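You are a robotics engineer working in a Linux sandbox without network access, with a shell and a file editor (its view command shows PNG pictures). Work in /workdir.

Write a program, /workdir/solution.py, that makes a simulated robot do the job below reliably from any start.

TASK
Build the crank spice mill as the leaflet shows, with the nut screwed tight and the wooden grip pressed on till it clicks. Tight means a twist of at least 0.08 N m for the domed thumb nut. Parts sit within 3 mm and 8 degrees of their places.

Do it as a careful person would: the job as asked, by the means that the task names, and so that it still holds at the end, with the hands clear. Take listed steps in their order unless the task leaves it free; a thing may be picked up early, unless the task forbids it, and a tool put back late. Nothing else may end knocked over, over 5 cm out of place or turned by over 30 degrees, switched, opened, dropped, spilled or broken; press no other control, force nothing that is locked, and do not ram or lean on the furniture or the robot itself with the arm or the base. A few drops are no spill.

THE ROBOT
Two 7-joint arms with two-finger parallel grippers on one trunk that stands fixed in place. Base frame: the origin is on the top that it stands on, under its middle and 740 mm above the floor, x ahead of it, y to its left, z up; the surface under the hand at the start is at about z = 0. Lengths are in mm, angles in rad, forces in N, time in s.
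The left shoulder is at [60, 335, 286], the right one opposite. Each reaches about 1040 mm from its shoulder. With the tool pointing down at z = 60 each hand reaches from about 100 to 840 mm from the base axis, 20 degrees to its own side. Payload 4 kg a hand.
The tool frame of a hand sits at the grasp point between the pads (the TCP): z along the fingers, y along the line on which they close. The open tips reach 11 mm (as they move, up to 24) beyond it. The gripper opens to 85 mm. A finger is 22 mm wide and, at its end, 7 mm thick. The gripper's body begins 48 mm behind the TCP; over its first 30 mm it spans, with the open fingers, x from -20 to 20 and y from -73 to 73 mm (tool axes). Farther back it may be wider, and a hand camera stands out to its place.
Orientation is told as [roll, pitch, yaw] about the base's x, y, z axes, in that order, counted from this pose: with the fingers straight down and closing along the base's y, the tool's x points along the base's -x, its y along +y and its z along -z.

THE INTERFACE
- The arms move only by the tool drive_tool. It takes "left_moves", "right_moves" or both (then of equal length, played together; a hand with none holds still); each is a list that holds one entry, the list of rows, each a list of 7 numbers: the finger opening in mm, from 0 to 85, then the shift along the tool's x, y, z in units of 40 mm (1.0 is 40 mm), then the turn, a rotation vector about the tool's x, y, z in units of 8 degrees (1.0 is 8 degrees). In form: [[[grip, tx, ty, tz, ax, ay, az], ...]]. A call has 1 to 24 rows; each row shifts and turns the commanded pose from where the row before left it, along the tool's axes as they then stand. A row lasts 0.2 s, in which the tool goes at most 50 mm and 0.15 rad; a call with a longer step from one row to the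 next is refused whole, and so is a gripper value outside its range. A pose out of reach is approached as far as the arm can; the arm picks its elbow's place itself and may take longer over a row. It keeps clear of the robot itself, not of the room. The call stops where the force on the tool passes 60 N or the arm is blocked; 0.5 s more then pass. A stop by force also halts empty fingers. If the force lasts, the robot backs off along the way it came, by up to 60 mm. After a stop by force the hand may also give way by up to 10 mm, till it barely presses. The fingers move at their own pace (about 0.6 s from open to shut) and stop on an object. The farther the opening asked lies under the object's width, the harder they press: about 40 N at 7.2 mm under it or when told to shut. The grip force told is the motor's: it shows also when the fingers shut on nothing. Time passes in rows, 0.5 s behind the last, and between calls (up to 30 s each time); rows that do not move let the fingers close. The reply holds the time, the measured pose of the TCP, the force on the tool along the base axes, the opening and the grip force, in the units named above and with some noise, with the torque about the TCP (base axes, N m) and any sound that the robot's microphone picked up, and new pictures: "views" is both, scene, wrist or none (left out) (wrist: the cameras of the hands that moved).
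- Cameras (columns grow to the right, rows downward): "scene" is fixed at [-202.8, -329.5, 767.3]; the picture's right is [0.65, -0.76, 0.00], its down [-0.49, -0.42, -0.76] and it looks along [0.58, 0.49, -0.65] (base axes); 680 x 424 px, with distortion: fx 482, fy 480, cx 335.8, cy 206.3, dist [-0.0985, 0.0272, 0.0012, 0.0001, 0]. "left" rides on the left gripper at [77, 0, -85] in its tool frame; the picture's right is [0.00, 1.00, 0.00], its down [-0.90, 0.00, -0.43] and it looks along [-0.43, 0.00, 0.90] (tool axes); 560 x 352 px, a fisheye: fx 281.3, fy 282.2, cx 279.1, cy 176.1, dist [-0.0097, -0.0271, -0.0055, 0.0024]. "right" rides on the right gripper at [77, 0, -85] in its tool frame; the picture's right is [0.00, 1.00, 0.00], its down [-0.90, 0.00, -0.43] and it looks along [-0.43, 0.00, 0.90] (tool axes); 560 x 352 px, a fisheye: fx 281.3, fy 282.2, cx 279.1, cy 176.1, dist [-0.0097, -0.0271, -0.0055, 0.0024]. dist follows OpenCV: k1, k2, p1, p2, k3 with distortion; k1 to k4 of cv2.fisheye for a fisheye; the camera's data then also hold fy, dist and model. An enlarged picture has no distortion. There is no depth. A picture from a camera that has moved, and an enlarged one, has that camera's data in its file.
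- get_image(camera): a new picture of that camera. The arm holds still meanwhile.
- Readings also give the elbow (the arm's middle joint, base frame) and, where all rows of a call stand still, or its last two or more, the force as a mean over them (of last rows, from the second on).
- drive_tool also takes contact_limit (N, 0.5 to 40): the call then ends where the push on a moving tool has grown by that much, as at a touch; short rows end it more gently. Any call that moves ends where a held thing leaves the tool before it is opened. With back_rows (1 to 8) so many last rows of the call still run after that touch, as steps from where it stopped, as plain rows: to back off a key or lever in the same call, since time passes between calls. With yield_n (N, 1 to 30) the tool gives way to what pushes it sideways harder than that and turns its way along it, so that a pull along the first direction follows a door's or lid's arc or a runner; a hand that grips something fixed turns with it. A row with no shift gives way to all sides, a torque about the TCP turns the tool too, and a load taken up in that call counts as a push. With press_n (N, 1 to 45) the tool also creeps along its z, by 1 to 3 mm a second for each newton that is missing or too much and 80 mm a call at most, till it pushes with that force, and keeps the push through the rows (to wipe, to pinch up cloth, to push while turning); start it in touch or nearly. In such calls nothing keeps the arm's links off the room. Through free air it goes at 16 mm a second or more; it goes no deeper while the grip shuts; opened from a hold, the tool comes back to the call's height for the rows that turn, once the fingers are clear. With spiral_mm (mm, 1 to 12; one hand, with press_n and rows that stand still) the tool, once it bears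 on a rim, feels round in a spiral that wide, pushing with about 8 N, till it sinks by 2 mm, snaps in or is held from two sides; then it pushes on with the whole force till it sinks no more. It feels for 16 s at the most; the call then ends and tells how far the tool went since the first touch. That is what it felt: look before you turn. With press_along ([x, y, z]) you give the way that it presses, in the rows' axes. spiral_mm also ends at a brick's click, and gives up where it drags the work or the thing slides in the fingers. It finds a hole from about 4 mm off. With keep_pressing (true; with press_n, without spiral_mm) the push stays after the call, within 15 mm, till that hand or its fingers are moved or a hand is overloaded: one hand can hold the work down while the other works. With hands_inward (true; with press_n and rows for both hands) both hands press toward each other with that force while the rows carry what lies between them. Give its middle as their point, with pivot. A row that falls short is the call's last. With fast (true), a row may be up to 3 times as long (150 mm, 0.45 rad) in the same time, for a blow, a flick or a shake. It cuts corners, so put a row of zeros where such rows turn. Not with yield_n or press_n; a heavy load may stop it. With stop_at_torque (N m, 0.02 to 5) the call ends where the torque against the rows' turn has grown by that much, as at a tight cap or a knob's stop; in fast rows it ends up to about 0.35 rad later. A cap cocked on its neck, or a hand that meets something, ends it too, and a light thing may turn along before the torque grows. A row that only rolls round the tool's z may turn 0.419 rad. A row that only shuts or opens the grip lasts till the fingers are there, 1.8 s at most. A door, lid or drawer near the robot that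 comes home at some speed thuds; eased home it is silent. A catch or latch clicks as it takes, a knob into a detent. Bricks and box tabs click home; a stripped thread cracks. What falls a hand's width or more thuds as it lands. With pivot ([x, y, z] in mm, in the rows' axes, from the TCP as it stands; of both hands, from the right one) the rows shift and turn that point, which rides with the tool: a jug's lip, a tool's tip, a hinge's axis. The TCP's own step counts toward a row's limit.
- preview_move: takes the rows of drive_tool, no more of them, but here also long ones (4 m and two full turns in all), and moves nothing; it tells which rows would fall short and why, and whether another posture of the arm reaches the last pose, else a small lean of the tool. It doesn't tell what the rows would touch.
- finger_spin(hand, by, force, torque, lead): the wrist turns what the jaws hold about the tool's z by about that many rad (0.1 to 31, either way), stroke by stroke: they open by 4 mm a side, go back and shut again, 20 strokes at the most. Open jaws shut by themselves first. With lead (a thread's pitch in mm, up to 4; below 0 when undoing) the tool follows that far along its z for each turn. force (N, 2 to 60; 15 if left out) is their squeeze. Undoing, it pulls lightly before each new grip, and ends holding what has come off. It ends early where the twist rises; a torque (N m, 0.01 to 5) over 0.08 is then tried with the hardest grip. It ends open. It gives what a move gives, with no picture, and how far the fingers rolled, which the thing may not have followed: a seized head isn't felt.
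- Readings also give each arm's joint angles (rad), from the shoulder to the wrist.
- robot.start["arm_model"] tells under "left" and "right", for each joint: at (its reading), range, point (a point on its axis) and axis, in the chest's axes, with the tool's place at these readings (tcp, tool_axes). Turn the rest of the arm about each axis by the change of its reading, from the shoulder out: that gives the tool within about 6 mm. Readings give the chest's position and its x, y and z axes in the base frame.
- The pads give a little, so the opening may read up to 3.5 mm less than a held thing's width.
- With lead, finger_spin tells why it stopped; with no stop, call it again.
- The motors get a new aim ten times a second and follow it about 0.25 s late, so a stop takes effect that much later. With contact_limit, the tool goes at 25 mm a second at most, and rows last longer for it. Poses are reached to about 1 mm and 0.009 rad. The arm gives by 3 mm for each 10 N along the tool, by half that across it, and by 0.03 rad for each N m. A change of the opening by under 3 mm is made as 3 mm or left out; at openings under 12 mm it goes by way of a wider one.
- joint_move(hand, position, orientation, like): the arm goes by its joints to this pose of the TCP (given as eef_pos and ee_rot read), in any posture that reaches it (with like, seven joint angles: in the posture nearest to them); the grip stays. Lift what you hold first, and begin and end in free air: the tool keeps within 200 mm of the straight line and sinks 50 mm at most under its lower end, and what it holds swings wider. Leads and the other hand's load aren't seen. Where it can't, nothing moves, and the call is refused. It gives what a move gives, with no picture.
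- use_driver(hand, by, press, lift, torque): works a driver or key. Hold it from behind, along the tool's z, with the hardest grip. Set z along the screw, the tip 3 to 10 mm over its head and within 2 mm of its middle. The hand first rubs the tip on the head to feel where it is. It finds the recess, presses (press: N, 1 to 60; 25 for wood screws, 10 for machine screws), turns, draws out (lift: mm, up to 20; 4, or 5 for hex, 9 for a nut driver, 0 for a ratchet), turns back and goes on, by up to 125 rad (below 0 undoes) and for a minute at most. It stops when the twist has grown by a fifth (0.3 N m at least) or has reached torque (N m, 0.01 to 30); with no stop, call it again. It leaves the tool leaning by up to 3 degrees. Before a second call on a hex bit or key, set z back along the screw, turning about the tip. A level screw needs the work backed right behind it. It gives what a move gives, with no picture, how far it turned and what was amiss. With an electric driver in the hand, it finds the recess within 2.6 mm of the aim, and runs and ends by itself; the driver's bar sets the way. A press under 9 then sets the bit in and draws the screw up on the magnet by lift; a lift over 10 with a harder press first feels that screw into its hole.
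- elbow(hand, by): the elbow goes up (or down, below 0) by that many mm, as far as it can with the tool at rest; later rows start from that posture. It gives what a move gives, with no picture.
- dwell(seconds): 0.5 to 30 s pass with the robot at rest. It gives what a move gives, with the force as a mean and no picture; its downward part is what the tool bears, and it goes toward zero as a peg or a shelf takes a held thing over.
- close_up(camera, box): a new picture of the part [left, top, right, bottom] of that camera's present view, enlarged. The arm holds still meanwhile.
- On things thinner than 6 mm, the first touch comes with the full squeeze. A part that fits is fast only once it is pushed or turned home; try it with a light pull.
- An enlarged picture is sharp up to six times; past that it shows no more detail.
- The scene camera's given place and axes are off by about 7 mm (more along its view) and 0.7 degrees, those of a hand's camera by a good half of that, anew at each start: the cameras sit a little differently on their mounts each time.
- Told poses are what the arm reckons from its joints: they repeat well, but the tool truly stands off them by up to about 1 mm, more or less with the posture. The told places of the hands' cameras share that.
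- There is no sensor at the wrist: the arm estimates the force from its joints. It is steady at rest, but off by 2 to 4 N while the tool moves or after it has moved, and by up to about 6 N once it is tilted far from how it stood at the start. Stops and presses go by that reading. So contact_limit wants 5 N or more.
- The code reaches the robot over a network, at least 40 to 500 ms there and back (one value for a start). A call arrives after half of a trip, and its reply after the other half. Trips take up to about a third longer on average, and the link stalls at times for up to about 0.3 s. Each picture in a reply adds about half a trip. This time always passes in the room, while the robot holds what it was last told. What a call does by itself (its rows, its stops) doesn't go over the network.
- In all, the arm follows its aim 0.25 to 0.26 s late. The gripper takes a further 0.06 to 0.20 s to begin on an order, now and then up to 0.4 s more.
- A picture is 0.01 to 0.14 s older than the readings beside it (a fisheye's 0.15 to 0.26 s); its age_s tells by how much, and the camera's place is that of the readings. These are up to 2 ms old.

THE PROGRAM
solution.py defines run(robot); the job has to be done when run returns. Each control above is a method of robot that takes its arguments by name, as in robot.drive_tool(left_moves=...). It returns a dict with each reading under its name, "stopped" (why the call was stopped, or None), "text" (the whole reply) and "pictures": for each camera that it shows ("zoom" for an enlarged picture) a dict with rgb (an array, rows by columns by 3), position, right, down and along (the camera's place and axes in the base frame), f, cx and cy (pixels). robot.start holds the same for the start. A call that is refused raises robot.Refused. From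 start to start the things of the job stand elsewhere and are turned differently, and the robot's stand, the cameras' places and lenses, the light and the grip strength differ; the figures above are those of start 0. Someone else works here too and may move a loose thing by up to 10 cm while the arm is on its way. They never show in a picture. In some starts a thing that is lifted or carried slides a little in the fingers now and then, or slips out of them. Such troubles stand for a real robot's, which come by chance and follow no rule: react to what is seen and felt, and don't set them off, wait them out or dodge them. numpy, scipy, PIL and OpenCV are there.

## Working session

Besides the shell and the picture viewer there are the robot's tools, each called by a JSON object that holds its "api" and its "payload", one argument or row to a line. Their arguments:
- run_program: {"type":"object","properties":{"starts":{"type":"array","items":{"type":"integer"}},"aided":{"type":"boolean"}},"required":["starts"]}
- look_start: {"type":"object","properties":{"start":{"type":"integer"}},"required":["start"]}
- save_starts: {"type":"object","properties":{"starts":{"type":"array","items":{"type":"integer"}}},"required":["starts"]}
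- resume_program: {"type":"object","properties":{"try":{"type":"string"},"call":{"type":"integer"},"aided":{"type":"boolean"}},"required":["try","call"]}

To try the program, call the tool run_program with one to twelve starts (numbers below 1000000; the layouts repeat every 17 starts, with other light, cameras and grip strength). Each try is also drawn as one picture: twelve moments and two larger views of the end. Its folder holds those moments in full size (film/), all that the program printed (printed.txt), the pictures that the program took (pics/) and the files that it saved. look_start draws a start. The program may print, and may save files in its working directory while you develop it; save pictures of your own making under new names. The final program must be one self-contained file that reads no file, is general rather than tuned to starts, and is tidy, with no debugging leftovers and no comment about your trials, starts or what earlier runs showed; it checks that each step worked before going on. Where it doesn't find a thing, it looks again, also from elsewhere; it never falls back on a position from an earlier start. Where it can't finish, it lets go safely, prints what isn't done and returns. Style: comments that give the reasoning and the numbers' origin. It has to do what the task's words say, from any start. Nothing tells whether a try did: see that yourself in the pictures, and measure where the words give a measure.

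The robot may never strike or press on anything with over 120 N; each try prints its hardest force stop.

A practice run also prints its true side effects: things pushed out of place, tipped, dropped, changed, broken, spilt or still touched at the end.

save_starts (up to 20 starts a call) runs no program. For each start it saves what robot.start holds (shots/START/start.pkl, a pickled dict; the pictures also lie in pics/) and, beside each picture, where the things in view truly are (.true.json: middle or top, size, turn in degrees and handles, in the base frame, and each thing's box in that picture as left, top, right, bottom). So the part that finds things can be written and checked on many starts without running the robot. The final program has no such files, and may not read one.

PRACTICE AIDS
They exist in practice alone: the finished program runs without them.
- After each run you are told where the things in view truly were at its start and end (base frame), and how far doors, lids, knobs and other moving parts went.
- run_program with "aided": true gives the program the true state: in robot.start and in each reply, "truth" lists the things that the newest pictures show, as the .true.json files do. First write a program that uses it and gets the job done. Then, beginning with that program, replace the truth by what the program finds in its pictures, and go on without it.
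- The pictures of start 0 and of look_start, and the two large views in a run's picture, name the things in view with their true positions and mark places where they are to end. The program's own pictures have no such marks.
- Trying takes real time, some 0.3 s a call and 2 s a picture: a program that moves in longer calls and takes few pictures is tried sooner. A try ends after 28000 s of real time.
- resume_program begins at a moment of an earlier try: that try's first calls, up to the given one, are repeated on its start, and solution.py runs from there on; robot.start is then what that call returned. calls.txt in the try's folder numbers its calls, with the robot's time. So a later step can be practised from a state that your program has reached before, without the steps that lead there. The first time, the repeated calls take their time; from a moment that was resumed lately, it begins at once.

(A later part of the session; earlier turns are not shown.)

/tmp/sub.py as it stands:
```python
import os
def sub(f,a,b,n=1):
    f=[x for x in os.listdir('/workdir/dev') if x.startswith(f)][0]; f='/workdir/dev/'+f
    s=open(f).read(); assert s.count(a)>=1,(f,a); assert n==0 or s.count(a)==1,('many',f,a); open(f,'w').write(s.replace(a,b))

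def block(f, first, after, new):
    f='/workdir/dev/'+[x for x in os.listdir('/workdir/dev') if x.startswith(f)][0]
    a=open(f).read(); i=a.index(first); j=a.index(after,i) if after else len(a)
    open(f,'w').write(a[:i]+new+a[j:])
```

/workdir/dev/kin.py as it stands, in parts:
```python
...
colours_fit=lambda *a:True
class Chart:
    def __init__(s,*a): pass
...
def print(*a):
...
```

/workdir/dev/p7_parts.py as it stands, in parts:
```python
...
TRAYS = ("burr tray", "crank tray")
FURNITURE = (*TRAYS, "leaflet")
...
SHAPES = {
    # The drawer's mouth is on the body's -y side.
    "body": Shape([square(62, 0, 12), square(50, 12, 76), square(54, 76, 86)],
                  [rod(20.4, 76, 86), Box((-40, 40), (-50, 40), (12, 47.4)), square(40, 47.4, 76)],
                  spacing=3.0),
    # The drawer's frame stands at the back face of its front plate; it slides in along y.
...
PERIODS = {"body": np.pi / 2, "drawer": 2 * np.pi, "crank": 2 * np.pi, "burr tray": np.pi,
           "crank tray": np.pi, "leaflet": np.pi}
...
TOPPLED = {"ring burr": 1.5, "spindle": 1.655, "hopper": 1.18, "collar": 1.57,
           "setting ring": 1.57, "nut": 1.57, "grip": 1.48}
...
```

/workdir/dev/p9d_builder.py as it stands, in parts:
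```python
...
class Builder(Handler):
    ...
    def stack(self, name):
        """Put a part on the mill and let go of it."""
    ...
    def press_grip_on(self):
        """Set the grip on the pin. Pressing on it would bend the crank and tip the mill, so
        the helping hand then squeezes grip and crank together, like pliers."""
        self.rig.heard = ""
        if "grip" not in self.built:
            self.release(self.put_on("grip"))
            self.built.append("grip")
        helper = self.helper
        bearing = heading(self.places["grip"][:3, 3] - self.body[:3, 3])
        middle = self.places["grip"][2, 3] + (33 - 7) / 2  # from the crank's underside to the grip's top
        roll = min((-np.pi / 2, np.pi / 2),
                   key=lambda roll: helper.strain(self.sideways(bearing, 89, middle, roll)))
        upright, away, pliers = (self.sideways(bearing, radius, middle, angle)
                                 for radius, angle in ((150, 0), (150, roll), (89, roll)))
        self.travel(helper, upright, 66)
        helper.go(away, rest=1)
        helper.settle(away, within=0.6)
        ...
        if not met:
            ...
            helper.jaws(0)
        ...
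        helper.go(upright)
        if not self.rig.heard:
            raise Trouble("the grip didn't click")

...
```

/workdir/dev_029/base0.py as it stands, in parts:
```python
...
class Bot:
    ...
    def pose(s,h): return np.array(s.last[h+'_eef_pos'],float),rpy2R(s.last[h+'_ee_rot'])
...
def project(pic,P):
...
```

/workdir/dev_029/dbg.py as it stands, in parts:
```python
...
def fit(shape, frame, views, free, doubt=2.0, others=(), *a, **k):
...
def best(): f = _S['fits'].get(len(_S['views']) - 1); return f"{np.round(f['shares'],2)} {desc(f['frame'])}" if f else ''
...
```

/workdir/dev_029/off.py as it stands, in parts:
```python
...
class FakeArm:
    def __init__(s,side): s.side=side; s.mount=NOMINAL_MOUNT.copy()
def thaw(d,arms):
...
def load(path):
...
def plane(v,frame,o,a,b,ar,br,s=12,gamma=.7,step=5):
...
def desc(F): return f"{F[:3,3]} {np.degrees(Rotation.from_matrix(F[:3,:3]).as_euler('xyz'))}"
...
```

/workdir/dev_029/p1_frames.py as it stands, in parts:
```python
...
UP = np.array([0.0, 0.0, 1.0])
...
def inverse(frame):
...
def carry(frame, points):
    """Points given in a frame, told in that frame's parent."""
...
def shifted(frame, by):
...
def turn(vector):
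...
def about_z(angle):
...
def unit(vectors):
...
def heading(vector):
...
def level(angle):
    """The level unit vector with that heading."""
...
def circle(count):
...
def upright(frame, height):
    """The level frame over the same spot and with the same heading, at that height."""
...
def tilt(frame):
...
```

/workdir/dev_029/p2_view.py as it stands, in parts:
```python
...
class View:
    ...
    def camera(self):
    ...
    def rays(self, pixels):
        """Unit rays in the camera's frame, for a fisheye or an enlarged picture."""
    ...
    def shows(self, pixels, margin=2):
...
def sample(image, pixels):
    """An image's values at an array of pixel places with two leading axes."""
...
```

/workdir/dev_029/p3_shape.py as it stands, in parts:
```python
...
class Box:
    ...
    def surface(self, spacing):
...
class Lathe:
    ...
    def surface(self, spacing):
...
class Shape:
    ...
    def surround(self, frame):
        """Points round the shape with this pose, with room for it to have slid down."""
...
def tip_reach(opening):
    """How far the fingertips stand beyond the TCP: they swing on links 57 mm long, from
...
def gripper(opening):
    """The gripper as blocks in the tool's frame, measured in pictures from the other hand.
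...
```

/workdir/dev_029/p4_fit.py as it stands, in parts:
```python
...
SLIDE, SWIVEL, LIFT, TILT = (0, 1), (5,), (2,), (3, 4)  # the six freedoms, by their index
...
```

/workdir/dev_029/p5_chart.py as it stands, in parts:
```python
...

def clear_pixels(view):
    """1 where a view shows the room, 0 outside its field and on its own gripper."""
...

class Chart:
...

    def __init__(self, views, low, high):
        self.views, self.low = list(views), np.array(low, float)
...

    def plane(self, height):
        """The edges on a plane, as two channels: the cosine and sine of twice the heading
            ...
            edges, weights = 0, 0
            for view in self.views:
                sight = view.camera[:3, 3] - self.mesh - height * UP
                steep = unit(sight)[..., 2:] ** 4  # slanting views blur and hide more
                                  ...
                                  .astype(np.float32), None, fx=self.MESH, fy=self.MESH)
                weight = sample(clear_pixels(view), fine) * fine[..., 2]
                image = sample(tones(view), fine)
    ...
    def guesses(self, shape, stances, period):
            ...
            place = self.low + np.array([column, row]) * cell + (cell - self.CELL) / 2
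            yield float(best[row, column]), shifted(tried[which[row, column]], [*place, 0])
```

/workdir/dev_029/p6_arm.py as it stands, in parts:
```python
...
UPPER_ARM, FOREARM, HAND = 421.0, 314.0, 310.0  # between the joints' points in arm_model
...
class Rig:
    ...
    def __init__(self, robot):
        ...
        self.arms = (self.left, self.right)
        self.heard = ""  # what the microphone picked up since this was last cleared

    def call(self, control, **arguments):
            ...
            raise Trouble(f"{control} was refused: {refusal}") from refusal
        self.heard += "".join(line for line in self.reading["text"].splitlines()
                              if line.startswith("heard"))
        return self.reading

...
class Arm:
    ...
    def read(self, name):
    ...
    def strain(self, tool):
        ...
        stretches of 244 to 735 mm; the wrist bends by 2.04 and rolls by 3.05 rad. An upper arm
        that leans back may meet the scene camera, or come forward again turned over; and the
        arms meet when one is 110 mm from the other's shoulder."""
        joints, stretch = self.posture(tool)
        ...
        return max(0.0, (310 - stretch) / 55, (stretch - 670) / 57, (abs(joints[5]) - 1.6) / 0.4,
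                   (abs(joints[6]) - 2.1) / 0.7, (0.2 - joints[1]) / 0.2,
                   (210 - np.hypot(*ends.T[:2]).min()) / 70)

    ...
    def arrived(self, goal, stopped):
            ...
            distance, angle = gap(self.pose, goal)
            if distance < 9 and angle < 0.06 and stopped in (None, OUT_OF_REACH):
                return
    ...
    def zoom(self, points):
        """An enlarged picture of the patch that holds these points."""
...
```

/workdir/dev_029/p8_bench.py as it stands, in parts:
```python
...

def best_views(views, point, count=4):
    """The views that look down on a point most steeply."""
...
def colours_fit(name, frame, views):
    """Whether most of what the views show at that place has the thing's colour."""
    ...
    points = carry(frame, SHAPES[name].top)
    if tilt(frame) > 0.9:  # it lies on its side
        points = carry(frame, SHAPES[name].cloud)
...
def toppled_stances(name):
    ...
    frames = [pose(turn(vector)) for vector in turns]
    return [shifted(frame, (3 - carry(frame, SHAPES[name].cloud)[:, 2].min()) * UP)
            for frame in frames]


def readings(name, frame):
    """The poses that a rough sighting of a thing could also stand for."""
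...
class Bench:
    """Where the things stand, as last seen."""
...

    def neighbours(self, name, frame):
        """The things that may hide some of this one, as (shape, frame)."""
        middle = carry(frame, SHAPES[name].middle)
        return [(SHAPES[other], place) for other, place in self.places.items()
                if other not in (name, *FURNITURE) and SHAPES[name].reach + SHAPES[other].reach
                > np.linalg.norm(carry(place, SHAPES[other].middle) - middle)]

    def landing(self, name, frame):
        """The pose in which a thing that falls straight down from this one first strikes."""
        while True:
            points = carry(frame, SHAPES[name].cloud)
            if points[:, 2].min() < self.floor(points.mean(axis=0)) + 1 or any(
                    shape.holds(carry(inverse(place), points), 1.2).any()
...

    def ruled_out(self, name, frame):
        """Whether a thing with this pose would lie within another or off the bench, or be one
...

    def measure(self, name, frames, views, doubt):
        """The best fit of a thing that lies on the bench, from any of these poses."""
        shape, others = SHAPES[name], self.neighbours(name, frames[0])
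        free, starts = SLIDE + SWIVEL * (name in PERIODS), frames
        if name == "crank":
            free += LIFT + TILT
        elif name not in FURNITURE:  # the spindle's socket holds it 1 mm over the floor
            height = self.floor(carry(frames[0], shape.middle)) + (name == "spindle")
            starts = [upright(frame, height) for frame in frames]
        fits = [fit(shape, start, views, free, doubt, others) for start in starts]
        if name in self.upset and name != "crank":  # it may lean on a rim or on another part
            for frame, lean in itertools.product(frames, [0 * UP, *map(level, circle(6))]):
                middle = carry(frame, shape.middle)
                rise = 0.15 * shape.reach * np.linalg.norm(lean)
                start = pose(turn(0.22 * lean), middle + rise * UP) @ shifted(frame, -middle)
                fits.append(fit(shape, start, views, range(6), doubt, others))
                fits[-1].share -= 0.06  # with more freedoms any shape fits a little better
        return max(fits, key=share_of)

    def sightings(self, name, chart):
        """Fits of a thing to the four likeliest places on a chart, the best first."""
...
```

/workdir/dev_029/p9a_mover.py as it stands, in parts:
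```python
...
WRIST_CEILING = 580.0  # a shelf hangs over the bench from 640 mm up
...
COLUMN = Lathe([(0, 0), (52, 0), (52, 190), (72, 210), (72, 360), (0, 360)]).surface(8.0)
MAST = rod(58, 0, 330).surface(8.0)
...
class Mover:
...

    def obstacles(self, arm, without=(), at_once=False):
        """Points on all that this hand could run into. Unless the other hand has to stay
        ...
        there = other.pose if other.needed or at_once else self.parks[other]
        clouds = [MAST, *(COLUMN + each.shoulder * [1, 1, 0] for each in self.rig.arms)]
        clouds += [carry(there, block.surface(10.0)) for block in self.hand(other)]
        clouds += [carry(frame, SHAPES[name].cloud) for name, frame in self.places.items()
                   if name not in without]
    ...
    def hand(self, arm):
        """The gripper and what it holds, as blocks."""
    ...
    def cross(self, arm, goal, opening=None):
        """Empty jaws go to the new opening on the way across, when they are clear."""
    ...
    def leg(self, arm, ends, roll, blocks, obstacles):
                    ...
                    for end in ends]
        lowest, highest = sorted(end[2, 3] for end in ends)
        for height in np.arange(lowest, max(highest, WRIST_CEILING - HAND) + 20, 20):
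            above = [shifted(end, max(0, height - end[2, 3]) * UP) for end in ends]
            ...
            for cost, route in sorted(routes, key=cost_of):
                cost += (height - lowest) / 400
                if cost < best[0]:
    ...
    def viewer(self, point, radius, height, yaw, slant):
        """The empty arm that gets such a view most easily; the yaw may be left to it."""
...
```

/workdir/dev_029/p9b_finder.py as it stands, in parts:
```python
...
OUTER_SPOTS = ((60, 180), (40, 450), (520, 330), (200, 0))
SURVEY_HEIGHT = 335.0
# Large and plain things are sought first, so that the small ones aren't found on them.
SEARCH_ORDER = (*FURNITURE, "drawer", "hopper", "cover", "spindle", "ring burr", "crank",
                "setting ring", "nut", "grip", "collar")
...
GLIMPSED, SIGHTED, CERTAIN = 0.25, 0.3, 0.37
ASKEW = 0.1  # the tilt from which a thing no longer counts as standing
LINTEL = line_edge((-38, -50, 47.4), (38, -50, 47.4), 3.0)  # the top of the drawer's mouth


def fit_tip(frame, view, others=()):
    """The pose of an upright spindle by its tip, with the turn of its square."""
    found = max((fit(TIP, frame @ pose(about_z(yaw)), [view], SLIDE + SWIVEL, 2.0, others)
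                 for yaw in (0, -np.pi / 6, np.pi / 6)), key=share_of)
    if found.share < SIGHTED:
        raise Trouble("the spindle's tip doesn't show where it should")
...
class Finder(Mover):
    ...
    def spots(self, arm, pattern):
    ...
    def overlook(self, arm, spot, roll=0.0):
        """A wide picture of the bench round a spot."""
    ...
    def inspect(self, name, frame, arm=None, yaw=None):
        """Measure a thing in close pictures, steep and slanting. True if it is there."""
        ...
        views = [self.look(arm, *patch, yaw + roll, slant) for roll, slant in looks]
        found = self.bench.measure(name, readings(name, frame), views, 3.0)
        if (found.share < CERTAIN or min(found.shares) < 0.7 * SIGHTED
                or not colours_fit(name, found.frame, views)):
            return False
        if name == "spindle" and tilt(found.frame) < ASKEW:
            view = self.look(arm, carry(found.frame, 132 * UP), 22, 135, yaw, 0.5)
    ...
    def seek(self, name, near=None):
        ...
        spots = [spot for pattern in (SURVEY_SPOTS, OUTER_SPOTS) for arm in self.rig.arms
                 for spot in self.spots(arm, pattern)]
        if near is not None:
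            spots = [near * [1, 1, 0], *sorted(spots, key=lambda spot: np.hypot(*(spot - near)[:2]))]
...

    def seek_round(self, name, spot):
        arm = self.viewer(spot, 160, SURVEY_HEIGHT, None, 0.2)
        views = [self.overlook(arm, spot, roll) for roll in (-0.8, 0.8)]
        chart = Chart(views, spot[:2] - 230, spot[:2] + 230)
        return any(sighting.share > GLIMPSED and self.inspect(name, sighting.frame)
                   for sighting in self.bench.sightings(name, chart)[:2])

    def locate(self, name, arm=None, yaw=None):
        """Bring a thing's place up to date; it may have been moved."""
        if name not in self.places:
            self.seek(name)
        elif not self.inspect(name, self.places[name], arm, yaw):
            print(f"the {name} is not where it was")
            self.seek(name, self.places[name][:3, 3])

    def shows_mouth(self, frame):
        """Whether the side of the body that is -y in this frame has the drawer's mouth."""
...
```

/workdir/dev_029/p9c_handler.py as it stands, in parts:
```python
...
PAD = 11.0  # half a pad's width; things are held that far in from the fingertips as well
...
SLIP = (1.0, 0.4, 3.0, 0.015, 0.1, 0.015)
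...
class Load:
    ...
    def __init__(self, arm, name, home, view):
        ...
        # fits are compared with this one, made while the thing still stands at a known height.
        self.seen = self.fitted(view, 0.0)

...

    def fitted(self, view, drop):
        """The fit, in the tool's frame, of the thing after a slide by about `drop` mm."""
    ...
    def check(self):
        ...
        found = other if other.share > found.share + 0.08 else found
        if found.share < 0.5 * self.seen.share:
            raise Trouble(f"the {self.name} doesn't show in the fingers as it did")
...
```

View /tmp/a.png

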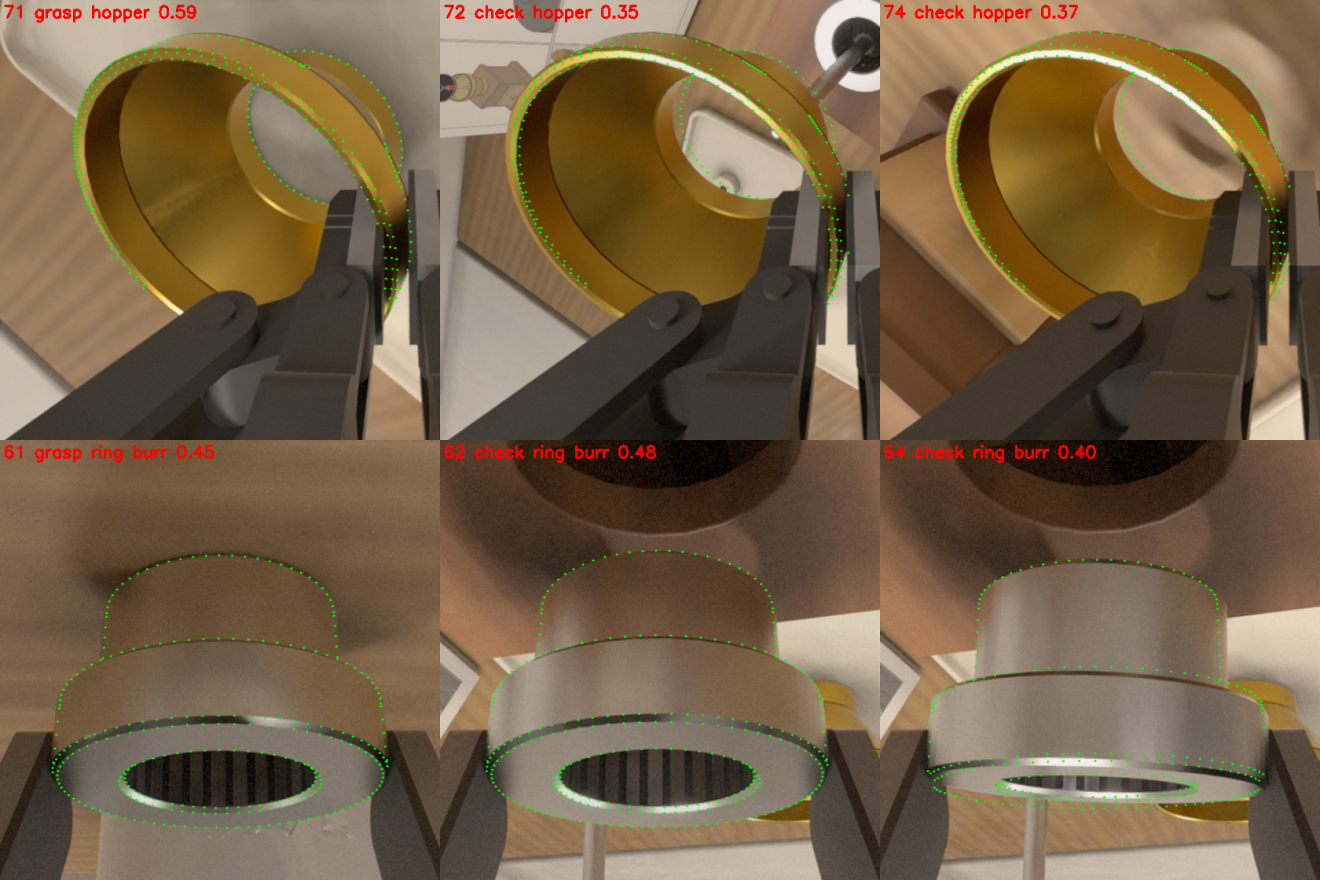

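```bash
cd /workdir; cat > /tmp/e.py <<'EOF'
exec(open('/tmp/sub.py').read())
block('p9c','    def fitted(self, view, drop):','        if found.share < 0.5 * self.seen.share','''    def fitted(self, view, drop=0.0, swing=0.0):
        """The fit, in the tool's frame, of the thing after a slide by about `drop` mm or a swing
        about the pads by that angle. The hopper swings about its rim, the rest in the pads' plane."""
        closing = view.tool[:3, 1]
        across = unit(np.cross(closing, UP))
        axes = np.stack([across, closing, np.cross(across, closing)], axis=1)
        on_rim = self.name == "hopper"
        pads = carry(view.tool, (tip_reach(self.width) - PAD) * UP)
        start = (pose(turn(swing * (across if on_rim else closing)), pads - drop * axes[:, 2])
                 @ shifted(view.tool @ self.taken, -pads))
        found = fit(self.shape, start, [view], range(6), 1.5, axes=axes,
                    sway=np.multiply(SLIP, [1, 3, 1, 3, 1, 1] if on_rim else 1))
        found.frame = inverse(view.tool) @ found.frame
        return found

    def check(self):
        """Look whether the thing has slid in the fingers, and follow it if it has."""
        view = self.arm.zoom(self.shape.surround(self.frame))
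        found = self.fitted(view)
        slides = [(drop, 0) for drop in range(-6, 22, 3)]
        slides += itertools.product((0, 3), (-0.2, -0.13, -0.07, 0.07, 0.13, 0.2))
        # Edges that lie close together can pass for each other, so a slide has to fit better.
        other = max((self.fitted(view, *slide) for slide in slides), key=share_of)
        found = other if other.share > found.share + 0.08 else found
''')
sub('p9c','self.seen = self.fitted(view, 0.0)','self.seen = self.fitted(view)')
EOF
python3 /tmp/e.py; export OMP_NUM_THREADS=1; (python3 /tmp/c1.py 029 0 > /tmp/o0.txt 2>&1 & python3 /tmp/c1.py 029 1 > /tmp/o1.txt 2>&1; wait); cat /tmp/o0.txt /tmp/o1.txt
```

```text
029_start34
  v75 hopper 0.49>0.70 slid [ 0.8 -0.5  0.9] tilt 0/1 err [-0.3 -0.1 -0.5] 0.7s
  v93 setting ring 0.72>0.72 slid [-0.2 -0.2 -2.7] tilt 0/0 err [0.9 0.2 0.9] 0.7s
  v122 grip 0.64>0.50 slid [0. 0. 0.] tilt 1/0 err [-0.8 -0.7 -0.3] 0.5s
029_start38
  v119 crank 0.70>0.63 slid [-0.1  0.4 -3.6] tilt 5/5 err [ 0.6 -0.1 -0.4] 0.8s
029_start41
  v62 ring burr 0.46>0.63 slid [0. 0. 0.] tilt 0/0 err [ 0.  -2.1  0. ] 0.8s
  v64 ring burr 0.46>0.56 slid [-0.9 -2.3  0.7] tilt 12/12 err [-0.9 -1.3  0.5] 0.8s
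  v66 ring burr 0.46>0.48 slid [ 0.1 -4.   0.8] tilt 6/11 err [-0.8 -0.5 -0.6] 0.7s
  v100 cover 0.77>0.76 slid [ 0.   0.1 -6.5] tilt 0/0 err [-0.1 -0.2  0.5] 0.6s
029_start43
  v73 hopper 0.42>0.67 slid [-0.1 -0.3  0.6] tilt 1/0 err [ 0.1  0.7 -0.3] 0.7s
  v79 cover 0.68>0.68 slid [ 0.5 -0.2 -4.4] tilt 0/0 err [-0.   0.4  0.4] 0.6s
029_start45
  v47 drawer 0.59>0.58 slid [ 0.   0.1 -0.8] tilt 1/0 err [ 0.1 -0.2  1.1] 0.6s
029_start49
  v104 crank 0.74>0.71 slid [ 0.5  0.3 -0.9] tilt 2/2 err [-0.9 -0.1 -1.2] 0.7s
029_start35
  v47 drawer 0.63>0.56 slid [ 0.6 -0.1 -2.5] tilt 4/4 err [-0.8 -0.5 -0.6] 0.9s
  v48 drawer 0.63>0.67 slid [ 0.7 -0.2 -2.4] tilt 0/0 err [-1.5 -1.1 -0.6] 0.6s
029_start39
  v72 spindle 0.62>0.60 slid [ 0.1  0.6 -0.2] tilt 0/1 err [ 0.9 -1.2  0.8] 0.6s
  v125 nut 0.68>0.73 slid [ 0.1  0.  -0.1] tilt 2/1 err [ 0.8 -0.9 -0.3] 0.6s
029_start42
  v49 drawer 0.59>0.63 slid [ 0.2 -0.1 -2.4] tilt 2/2 err [-0.6  0.5  0.2] 0.7s
029_start44
  v47 drawer 0.60>0.59 slid [ -0.6   0.1 -15.2] tilt 4/4 err [-0.2 -0.7  0.5] 0.6s
  v48 drawer 0.60>0.46 slid [ -1.4   0.2 -15. ] tilt 1/1 err [-0.2 -0.9  0.4] 0.7s
  v72 hopper 0.59>0.65 slid [ 3.4  2.  -1.9] tilt 5/5 err [-1.  -0.8  0.1] 0.7s
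  v74 hopper 0.59>0.63 slid [ 2.8 -2.7 -1.9] tilt 4/4 err [ 0.1  0.3 -0.3] 0.7s
  v81 hopper 0.63>0.67 slid [-2.9  1.  -1.6] tilt 4/4 err [-0.1  0.6 -0.7] 0.6s
029_start46
029_start50
  v115 grip 0.63>0.53 slid [-0.1  0.3  0.4] tilt 7/1 err [ 0.6 -0.9 -0.8] 0.4s
```

```bash
cd /workdir; cat > /tmp/e.py <<'EOF'
exec(open('/tmp/sub.py').read())
# ---- in-hand check
block('p9c','        slides = [(drop, 0) for drop','        if found.share < 0.5 * self.seen.share','''        # Edges that lie close together can pass for each other, so a slide has to fit better,
        # and a swing better still.
        swings = itertools.product((0, 3), (-0.2, -0.13, -0.07, 0.07, 0.13, 0.2))
        for margin, moves in ((0.08, [(drop, 0) for drop in range(-6, 22, 3)]), (0.13, swings)):
            other = max((self.fitted(view, *move) for move in moves), key=share_of)
            found = other if other.share > found.share + margin else found
''')
# ---- charts
block('p5','def clear_pixels(view):','class Chart:','''def blank_out(mask, view, points):
    """Set a view's mask to 0 on the patch that these points span."""
    cv2.fillConvexPoly(mask, cv2.convexHull(view.project(points).astype(np.int32)), 0)


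def clear_pixels(view):
    """1 where a view shows the room, 0 outside its field and on its own gripper."""
    if not hasattr(view, "clear"):
        grid = np.stack(np.meshgrid(*map(np.arange, view.size)), axis=-1)
        view.clear = view.shows(grid, 4).astype(np.float32)
        for block in gripper(view.opening)[3:] if view.arm else ():
            blank_out(view.clear, view, carry(view.tool, block.surface(20.0)))
        view.clear = cv2.erode(view.clear, np.ones((9, 9)))
    return view.clear


''')
block('p5','    def __init__(self, views, low, high):','    def plane(self, height):','''    def __init__(self, views, low, high, floor=0.0, screens=()):
        """Heights count from `floor`. What the screens (clouds of points) hide is left out."""
        self.views, self.low, self.floor = list(views), np.array(low, float), floor
        knots = [np.arange(a, b, self.CELL * self.MESH) + self.CELL * (self.MESH - 1) / 2
                 for a, b in zip(low, high)]
        x, y = np.meshgrid(*knots)
        self.mesh = np.stack([x, y, np.full(x.shape, floor)], axis=-1)
        self.planes, self.masks = {}, [clear_pixels(view).copy() for view in views]
        for (view, mask), cloud in itertools.product(zip(views, self.masks), screens):
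            if cloud[:, 2].max() > floor + 5:
                blank_out(mask, view, cloud[cloud[:, 2] > floor + 5])

''')
sub('p5','            for view in self.views:\n                sight','            for view, mask in zip(self.views, self.masks):\n                sight')
sub('p5','weight = sample(clear_pixels(view), fine) * fine[..., 2]','weight = sample(mask, fine) * fine[..., 2]')
sub('p5','''            yield float(best[row, column]), shifted(tried[which[row, column]], [*place, 0])''','''            yield best[row, column], shifted(tried[which[row, column]], [*place, self.floor])''')
# ---- bench
block('p8','    def neighbours(self, name, frame):','    def landing(self','''    def neighbours(self, name, frame):
        """The things that may hide some of this one, as (shape, frame): the higher they stand
        over it, the farther off they may be."""
        found = []
        for other in self.places.keys() - {name, *FURNITURE}:
            apart = (carry(self.places[other], SHAPES[other].middle)
                     - carry(frame, SHAPES[name].middle))
            if np.hypot(*apart[:2]) - 0.7 * apart[2] < SHAPES[name].reach + SHAPES[other].reach:
                found.append((SHAPES[other], self.places[other]))
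        return found

''')
sub('p8','''    def ruled_out(self, name, frame):''','''    def tumbles(self, name, frame):
        """The poses in which a thing that has fallen may have come to rest about there:
        upright, leaning on a rim or on another part, or on its side."""
        shape = SHAPES[name]
        over = carry(frame, shape.middle) + 12 * UP
        leans = [(0, 1), (0.22, 6), (TOPPLED.get(name, 0.5), 12)]
        turns = [turn(lean * level(bearing)) @ upright(frame, 0)[:3, :3]
                 for lean, count in leans for bearing in circle(count)]
        starts = [pose(axes, over - axes @ shape.middle) for axes in turns]
        return [self.landing(name, shifted(start, max(0, -lowest(shape, start)) * UP))
                for start in starts]

    def ruled_out(self, name, frame):''')
block('p8','    def measure(self, name, frames, views, doubt):','    def sightings(self','''    def measure(self, name, frames, views, doubt):
        """The best fit of a thing that lies on the bench, from any of these poses."""
        shape, others = SHAPES[name], self.neighbours(name, frames[0])
        free, starts = SLIDE + SWIVEL * (name in PERIODS), frames
        if name == "crank":
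            free += LIFT + TILT
        elif name not in FURNITURE:  # the spindle's socket holds it 1 mm over the floor
            height = self.floor(carry(frames[0], shape.middle)) + (name == "spindle")
            starts = [upright(frame, height) for frame in frames if tilt(frame) < ASKEW]
        fits = [fit(shape, start, views, free, doubt, others) for start in starts]
        for start in frames if name in self.upset and name != "crank" else ():
            found = fit(shape, start, views, range(6), doubt, others)
            found.share -= 0.06  # with more freedoms any shape fits a little better
            if name not in PERIODS:  # a turned part is told with its y level
                axes = about_z(heading(found.frame[:3, 2])) @ turn([0, tilt(found.frame), 0])
                found.frame = pose(axes, found.frame[:3, 3])
            fits.append(found)
        return max(fits, key=share_of)

''')
sub('p8','''    return [shifted(frame, (3 - carry(frame, SHAPES[name].cloud)[:, 2].min()) * UP)
            for frame in frames]
''','''    return [shifted(frame, (3 - lowest(SHAPES[name], frame)) * UP) for frame in frames]
''')
sub('p8','''def best_views(''','''ASKEW = 0.1  # the tilt from which a thing no longer counts as standing
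LYING = 0.9  # and that from which it lies on its side


def lowest(shape, frame):
    return carry(frame, shape.cloud)[:, 2].min()


def best_views(''')
sub('p8','if tilt(frame) > 0.9:  # it lies on its side','if tilt(frame) > LYING:')
sub('p9b','ASKEW = 0.1  # the tilt from which a thing no longer counts as standing\n','')
# ---- finder
sub('p9b','''        found = self.bench.measure(name, readings(name, frame), views, 3.0)
        if (found.share < CERTAIN or min(found.shares) < 0.7 * SIGHTED
                or not colours_fit(name, found.frame, views)):
            return False
''','''        starts = readings(name, frame)
        if name in self.bench.upset and name != "crank":
            starts += self.bench.tumbles(name, frame)
        found = self.bench.measure(name, starts, views, 3.0)
        # Where most of a shape is hidden, the few edges that are left can fit anything.
        if (found.share < CERTAIN or min(found.shares) < 0.7 * SIGHTED
                or found.count < 40 * len(views) or not colours_fit(name, found.frame, views)):
            return False
''')
block('p9b','    def seek_round(self, name, spot):','    def locate(self','''    def seek_round(self, name, spot):
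        arm = self.viewer(spot, 160, SURVEY_HEIGHT, None, 0.2)
        views = [self.overlook(arm, spot, roll) for roll in (-0.8, 0.8)]
        known = [carry(frame, SHAPES[other].cloud) for other, frame in self.places.items()
                 if other not in (name, *TRAYS) and (other != "body" or name != "leaflet")]
        known += self.pillars()
        charts = [Chart(views, spot[:2] - 230, spot[:2] + 230, 0.0, known)]
        mill = self.places["body"][:2, 3]
        if name in self.bench.upset and np.hypot(*(spot[:2] - mill)) < 150:
            charts += [Chart(views, mill - 80, mill + 80, floor, known)
                       for floor in LEDGES[:1 + ("cover" in self.built)]]
        sightings = [each for chart in charts for each in self.bench.sightings(name, chart)[:2]]
        return any(sighting.share > GLIMPSED and self.inspect(name, sighting.frame)
                   for sighting in sorted(sightings, key=share_of, reverse=True))

''')
sub('p9b',''' and (other != "body" or name != "leaflet")]
        known += self.pillars()
''','''] + self.pillars()
''')
sub('p9b','''                 for spot in self.spots(arm, pattern)]
        if near''','''                 for spot in self.spots(arm, pattern)] + [self.places["body"][:3, 3]]
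        if near''')
sub('p9b','''SURVEY_HEIGHT = 335.0
''','''SURVEY_HEIGHT = 335.0
LEDGES = (86.0, 140.0)  # the body's top and the cover, on which a falling thing may stay
''')
# ---- mover
sub('p9a','''        clouds = [MAST, *(COLUMN + each.shoulder * [1, 1, 0] for each in self.rig.arms)]
        clouds += [carry(there, block.surface(10.0)) for block in self.hand(other)]
''','''        clouds = self.pillars() + [carry(there, block.surface(10.0)) for block in self.hand(other)]
''')
sub('p9a','''    def obstacles(self''','''    def pillars(self):
        """Points on the robot's own mast and shoulders."""
        return [MAST, *(COLUMN + arm.shoulder * [1, 1, 0] for arm in self.rig.arms)]

    def obstacles(self''')
sub('p9a','''        lowest, highest = sorted(end[2, 3] for end in ends)
        for height in np.arange(lowest, max(highest, WRIST_CEILING - HAND) + 20, 20):''','''        low, high = sorted(end[2, 3] for end in ends)
        for height in np.arange(low, max(high, WRIST_CEILING - HAND) + 20, 20):''')
sub('p9a','(height - lowest) / 400','(height - low) / 400',0)
# ---- arm
sub('p6','''        that leans back may meet the scene camera, or come forward again turned over; and the
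        arms meet when one is 110 mm from the other's shoulder."""''','''        that leans back or swings behind its shoulder may meet the scene camera, or come forward
        again turned over; and the arms meet when one is 110 mm from the other's shoulder."""''')
sub('p6','''(0.2 - joints[1]) / 0.2,
''','''(0.2 - joints[1]) / 0.2, (abs(joints[0]) - 1.7) / 0.5,
''')
sub('p6','if distance < 9 and angle < 0.06','if distance < 13 and angle < 0.06')
# ---- the click
sub('p9d','''        self.rig.heard = ""
        if "grip" not in self.built:''','''        if "grip" not in self.built:
            self.rig.snapped = False''')
sub('p9d','if not self.rig.heard:','if not self.rig.snapped:')
sub('p6','''        self.heard = ""  # what the microphone picked up since this was last cleared''','''        self.snapped = False  # whether the microphone has heard a snap since this was cleared''')
sub('p6','''        self.heard += "".join(line for line in self.reading["text"].splitlines()
                              if line.startswith("heard"))
''','''        self.snapped |= any(line.startswith("heard") and ("snap" in line or "click" in line)
                            for line in self.reading["text"].splitlines())
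''')
EOF
python3 /tmp/e.py; cat > /tmp/s1.py <<'EOF'
"""replay inspections of an upset thing: run name true_middle views..."""
exec(open('/workdir/dev/off.py').read())
run=sorted(glob.glob(f'/workdir/runs/{sys.argv[1]}*'))[-1]; name=sys.argv[2]; true=np.array(eval(sys.argv[3]))
D=pickle.load(open(run+'/D.pkl','rb')); F=pickle.load(open(run+'/F.pkl','rb'))
def get(i):
    arms={k:FakeArm(k) for k in('left','right')}; v=thaw(D[i],arms); v.arm.mount=D[i]['mount']; return v
lo,hi=map(int,sys.argv[4].split('-')); i=lo
while i<=hi:
    b=Bench(); b.upset.add(name); b.places.update(D[i]['places']); b.places.pop(name,None); t=time.time()
    if D[i]['tag']=='overlook' and D[i+1]['tag']=='overlook':
        views=[get(i),get(i+1)]
        c=np.mean([v.camera[:3,3] for v in views],0); spot=c+ (views[0].camera[:3,3]-c)*0
        d=sum(-v.tool[:3,0] for v in views); spot=c+unit(d*[1,1,0])*47; spot[2]=0
        known=[carry(f,SHAPES[o].cloud) for o,f in b.places.items() if o not in (name,*TRAYS)]+[MAST,COLUMN+[60,335,0],COLUMN+[60,-335,0]]
        charts=[Chart(views,spot[:2]-230,spot[:2]+230,0.,known)]; mill=b.places['body'][:2,3]
        if np.hypot(*(spot[:2]-mill))<150: charts+=[Chart(views,mill-80,mill+80,f,known) for f in LEDGES[:1+('cover' in b.places)]]
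        print(i,'spot',spot.round(),[[(round(s.share,2),carry(s.frame,SHAPES[name].middle).round().tolist(),'HIT'*int(np.linalg.norm(carry(s.frame,SHAPES[name].middle)-true)<15)) for s in b.sightings(name,ch)[:3] if s.share>.2] for ch in charts],f'{time.time()-t:.0f}s',flush=True); i+=2
    elif all(D[k]['tag']=='inspect' for k in range(i,i+3)):
        views=[get(k) for k in range(i,i+3)]
        # where the views' middles meet
        A=0;B=0
        for v in views:
            r=v.camera[:3,:3]@v.rays(v.size/2); P=np.eye(3)-np.outer(r,r); A=A+P; B=B+P@v.camera[:3,3]
        m=np.linalg.solve(A,B); frame=pose(None,m-SHAPES[name].middle)
        if np.linalg.norm(m-true)<40 or os.environ.get('ALL'):
            f=b.measure(name,[frame]+b.tumbles(name,frame),views,3.)
            print(i,'inspect at',m.round(),round(f.share,2),np.round(f.shares,2),f.count,desc(f.frame),'err',carry(f.frame,SHAPES[name].middle)-true,colours_fit(name,f.frame,views),f'{time.time()-t:.0f}s',flush=True)
        i+=3
    else: i+=1
EOF
export OMP_NUM_THREADS=1; (python3 /tmp/s1.py 029_start38 grip "[522,-17,14]" 135-245 > /tmp/o0.txt 2>&1 & python3 /tmp/s1.py 029_start38 grip "[522,-17,14]" 246-362 > /tmp/o1.txt 2>&1; wait); cat /tmp/o0.txt /tmp/o1.txt | sed -E 's/  +/ /g; s/np.float64//g'
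```

```text
138 spot [342. 65. 0.] [[(0.39, [515.0, -21.0, 14.0], 'HIT'), (0.41, [516.0, -17.0, 16.0], 'HIT'), (0.28, [499.0, -27.0, 9.0], '')], [(0.28, [467.0, 5.0, 99.0], ''), (0.22, [388.0, 28.0, 104.0], ''), (0.25, [458.0, 21.0, 113.0], '')], [(0.25, [408.0, 123.0, 179.0], ''), (0.23, [420.0, 128.0, 173.0], '')]] 1s
140 inspect at [514. -17. 11.] 0.34 [0.49 0.44 0.27] 357 [537.34 -23.51 20.51] [180. 74.03 -24.13] err [ 0.88 -0.03 1.9 ] True 3s
143 inspect at [515. -20. 11.] 0.36 [0.44 0.41 0.41] 342 [535.18 -20.47 23.51] [180. 56.16 -15.3 ] err [0.01 0.14 0.26] True 3s
146 spot [200. 79. 0.] [[(0.24, [252.0, -11.0, 19.0], ''), (0.21, [323.0, -20.0, 2.0], ''), (0.21, [359.0, -9.0, 24.0], '')]] 1s
154 spot [199. 79. 0.] [[(0.28, [398.0, 214.0, -9.0], ''), (0.25, [251.0, -12.0, 18.0], ''), (0.2, [375.0, -13.0, 17.0], '')]] 1s
159 spot [204. -43. 0.] [[(0.31, [340.0, -35.0, 50.0], ''), (0.29, [399.0, -29.0, 20.0], ''), (0.28, [364.0, -30.0, 26.0], '')]] 0s
167 spot [199. 199. 0.] [[(0.26, [390.0, -19.0, 3.0], ''), (0.23, [358.0, -8.0, 16.0], ''), (0.21, [341.0, -3.0, 22.0], '')]] 1s
175 spot [ 439. -151. 0.] [[(0.36, [519.0, -27.0, 29.0], ''), (0.36, [520.0, -32.0, 36.0], ''), (0.32, [494.0, -9.0, 13.0], '')]] 0s
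177 inspect at [521. -8. -19.] 0.24 [0.32 0.3 0.28] 343 [532.85 -24.07 8.58] [ 0. 48.55 131.19] err [2.67 2.27 5.45] True 3s
180 inspect at [523. -30. 42.] 0.22 [0.27 0.25 0.3 ] 304 [522.63 -5.34 22.53] [ -0. 85.67 -81.44] err [ 3.08 -4.61 9.7 ] True 3s
183 spot [440. 309. 0.] [[]] 0s
191 spot [ 76. -159. 0.] [[(0.34, [277.0, -252.0, 22.0], ''), (0.28, [288.0, -252.0, 16.0], ''), (0.28, [248.0, -251.0, 22.0], '')]] 0s
199 spot [ 243. -247. 0.] [[(0.31, [443.0, -252.0, 17.0], ''), (0.23, [392.0, -253.0, 20.0], ''), (0.22, [290.0, -248.0, 0.0], '')]] 0s
207 spot [ 519. -252. 0.] [[(0.38, [523.0, -29.0, 4.0], ''), (0.31, [523.0, -22.0, 18.0], 'HIT'), (0.32, [521.0, -40.0, 17.0], '')]] 0s
209 inspect at [522. -11. 5.] 0.52 [0.53 0.63 0.59] 360 [538.15 -21.67 12.52] [ -0. 85.13 161.81] err [ 0.52 0.47 -0.16] True 3s
212 inspect at [525. -1. -18.] 0.19 [0.14 0.19 0.23] 352 [529.1 -6.07 0. ] [0. 0. 0.] err [ 7.17 10.93 2.5 ] True 3s
215 spot [327. 481. 0.] [[]] 0s
223 spot [518. 409. 0.] [[(0.21, [618.0, 325.0, 11.0], '')]] 0s
228 spot [ 356. -322. 0.] [[(0.22, [272.0, -250.0, 14.0], ''), (0.2, [331.0, -250.0, 15.0], ''), (0.21, [396.0, -255.0, 16.0], '')]] 0s
233 spot [377. 477. 0.] [[(0.29, [242.0, 491.0, 18.0], ''), (0.22, [270.0, 488.0, 15.0], '')]] 0s
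238 spot [ 32. -412. 0.] [[(0.23, [26.0, -373.0, 19.0], '')]] 1s
240 spot [ 27. 603. 0.] [[(0.22, [238.0, 489.0, 4.0], ''), (0.21, [230.0, 492.0, 11.0], '')]] 0s
245 spot [438. 307. 0.] [[]] 0s
246 spot [336. 265. 0.] [[]] 0s
255 spot [327. 480. 0.] [[]] 0s
263 spot [377. 477. 0.] [[(0.24, [246.0, 490.0, 16.0], ''), (0.21, [389.0, 473.0, 17.0], ''), (0.21, [347.0, 478.0, 18.0], '')]] 0s
265 spot [ 440. -150. 0.] [[(0.39, [525.0, -18.0, 18.0], 'HIT'), (0.41, [520.0, -35.0, 40.0], ''), (0.36, [495.0, -26.0, 36.0], '')]] 0s
267 inspect at [520. -34. 38.] 0.14 [0.17 0.15 0.25] 355 [534.97 -45.31 -3.99] [ -0. 78.57 134.72] err [ 1.58 -16.81 -14.8 ] True 3s
270 inspect at [525. -17. 13.] 0.3 [0.33 0.37 0.38] 400 [536.7 -22.64 8.01] [ 0. 64.83 157.29] err [0.9 0.14 0.95] True 3s
273 spot [201. -45. 0.] [[(0.34, [404.0, -27.0, 13.0], ''), (0.27, [375.0, -27.0, 8.0], ''), (0.26, [359.0, -27.0, 11.0], '')]] 0s
281 spot [ 240. -247. 0.] [[(0.25, [403.0, -251.0, 3.0], ''), (0.23, [392.0, -253.0, 20.0], ''), (0.2, [257.0, -252.0, 19.0], '')]] 1s
286 spot [ 356. -320. 0.] [[(0.23, [331.0, -250.0, 15.0], ''), (0.21, [375.0, -250.0, 14.0], ''), (0.21, [272.0, -250.0, 15.0], '')]] 0s
291 spot [ 32. 610. 0.] [[]] 1s
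293 spot [521. 411. 0.] [[(0.24, [615.0, 325.0, 20.0], '')]] 0s
298 spot [204. 84. 0.] [[(0.26, [316.0, -11.0, 19.0], ''), (0.23, [281.0, -13.0, 16.0], '')]] 1s
306 spot [ 73. -153. 0.] [[(0.36, [244.0, -251.0, 26.0], ''), (0.32, [273.0, -252.0, 14.0], ''), (0.28, [282.0, -252.0, 14.0], '')]] 0s
314 spot [ 521. -250. 0.] [[(0.37, [519.0, -28.0, 2.0], ''), (0.36, [524.0, -21.0, 16.0], 'HIT'), (0.36, [524.0, -31.0, 7.0], '')]] 0s
316 inspect at [527. -34. 33.] 0.17 [0.17 0.23 0.28] 401 [532.62 -47.12 3.37] [ 0. 67.25 103.21] err [ 7.13 -15.28 -4.32] True 3s
319 inspect at [520. -26. -3.] 0.25 [0.24 0.3 0.38] 364 [515.42 -4.76 15.97] [-180. 81.9 110.28] err [-0.92 -3.07 -0.43] True 3s
322 spot [200. 78. 0.] [[(0.26, [323.0, -20.0, 2.0], ''), (0.21, [373.0, -12.0, 20.0], '')]] 1s
330 spot [441. 310. 0.] [[]] 0s
332 spot [200. 199. 0.] [[(0.27, [251.0, -3.0, 19.0], '')]] 1s
340 spot [332. 485. 0.] [[]] 0s
348 spot [382. 481. 0.] [[(0.22, [270.0, 487.0, 16.0], ''), (0.22, [389.0, 474.0, 17.0], ''), (0.21, [312.0, 483.0, 16.0], '')]] 0s
350 spot [ 440. -152. 0.] [[(0.36, [523.0, -32.0, 47.0], ''), (0.35, [520.0, -18.0, 13.0], 'HIT'), (0.29, [415.0, -23.0, 28.0], '')]] 0s
352 inspect at [524. -20. 17.] 0.47 [0.49 0.6 0.5 ] 354 [537.98 -22.23 11.96] [ 0. 84.48 161.53] err [ 0.4 -0.03 -0.53] True 3s
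355 inspect at [525. -24. 26.] 0.33 [0.43 0.39 0.34] 387 [536.63 -20.4 6.39] [ 0. 56.01 165.61] err [1.33 0.01 1.55] True 3s
358 spot [198. -39. 0.] [[(0.31, [363.0, -26.0, 4.0], ''), (0.31, [401.0, -28.0, 17.0], ''), (0.27, [358.0, -29.0, 32.0], '')]] 0s
```

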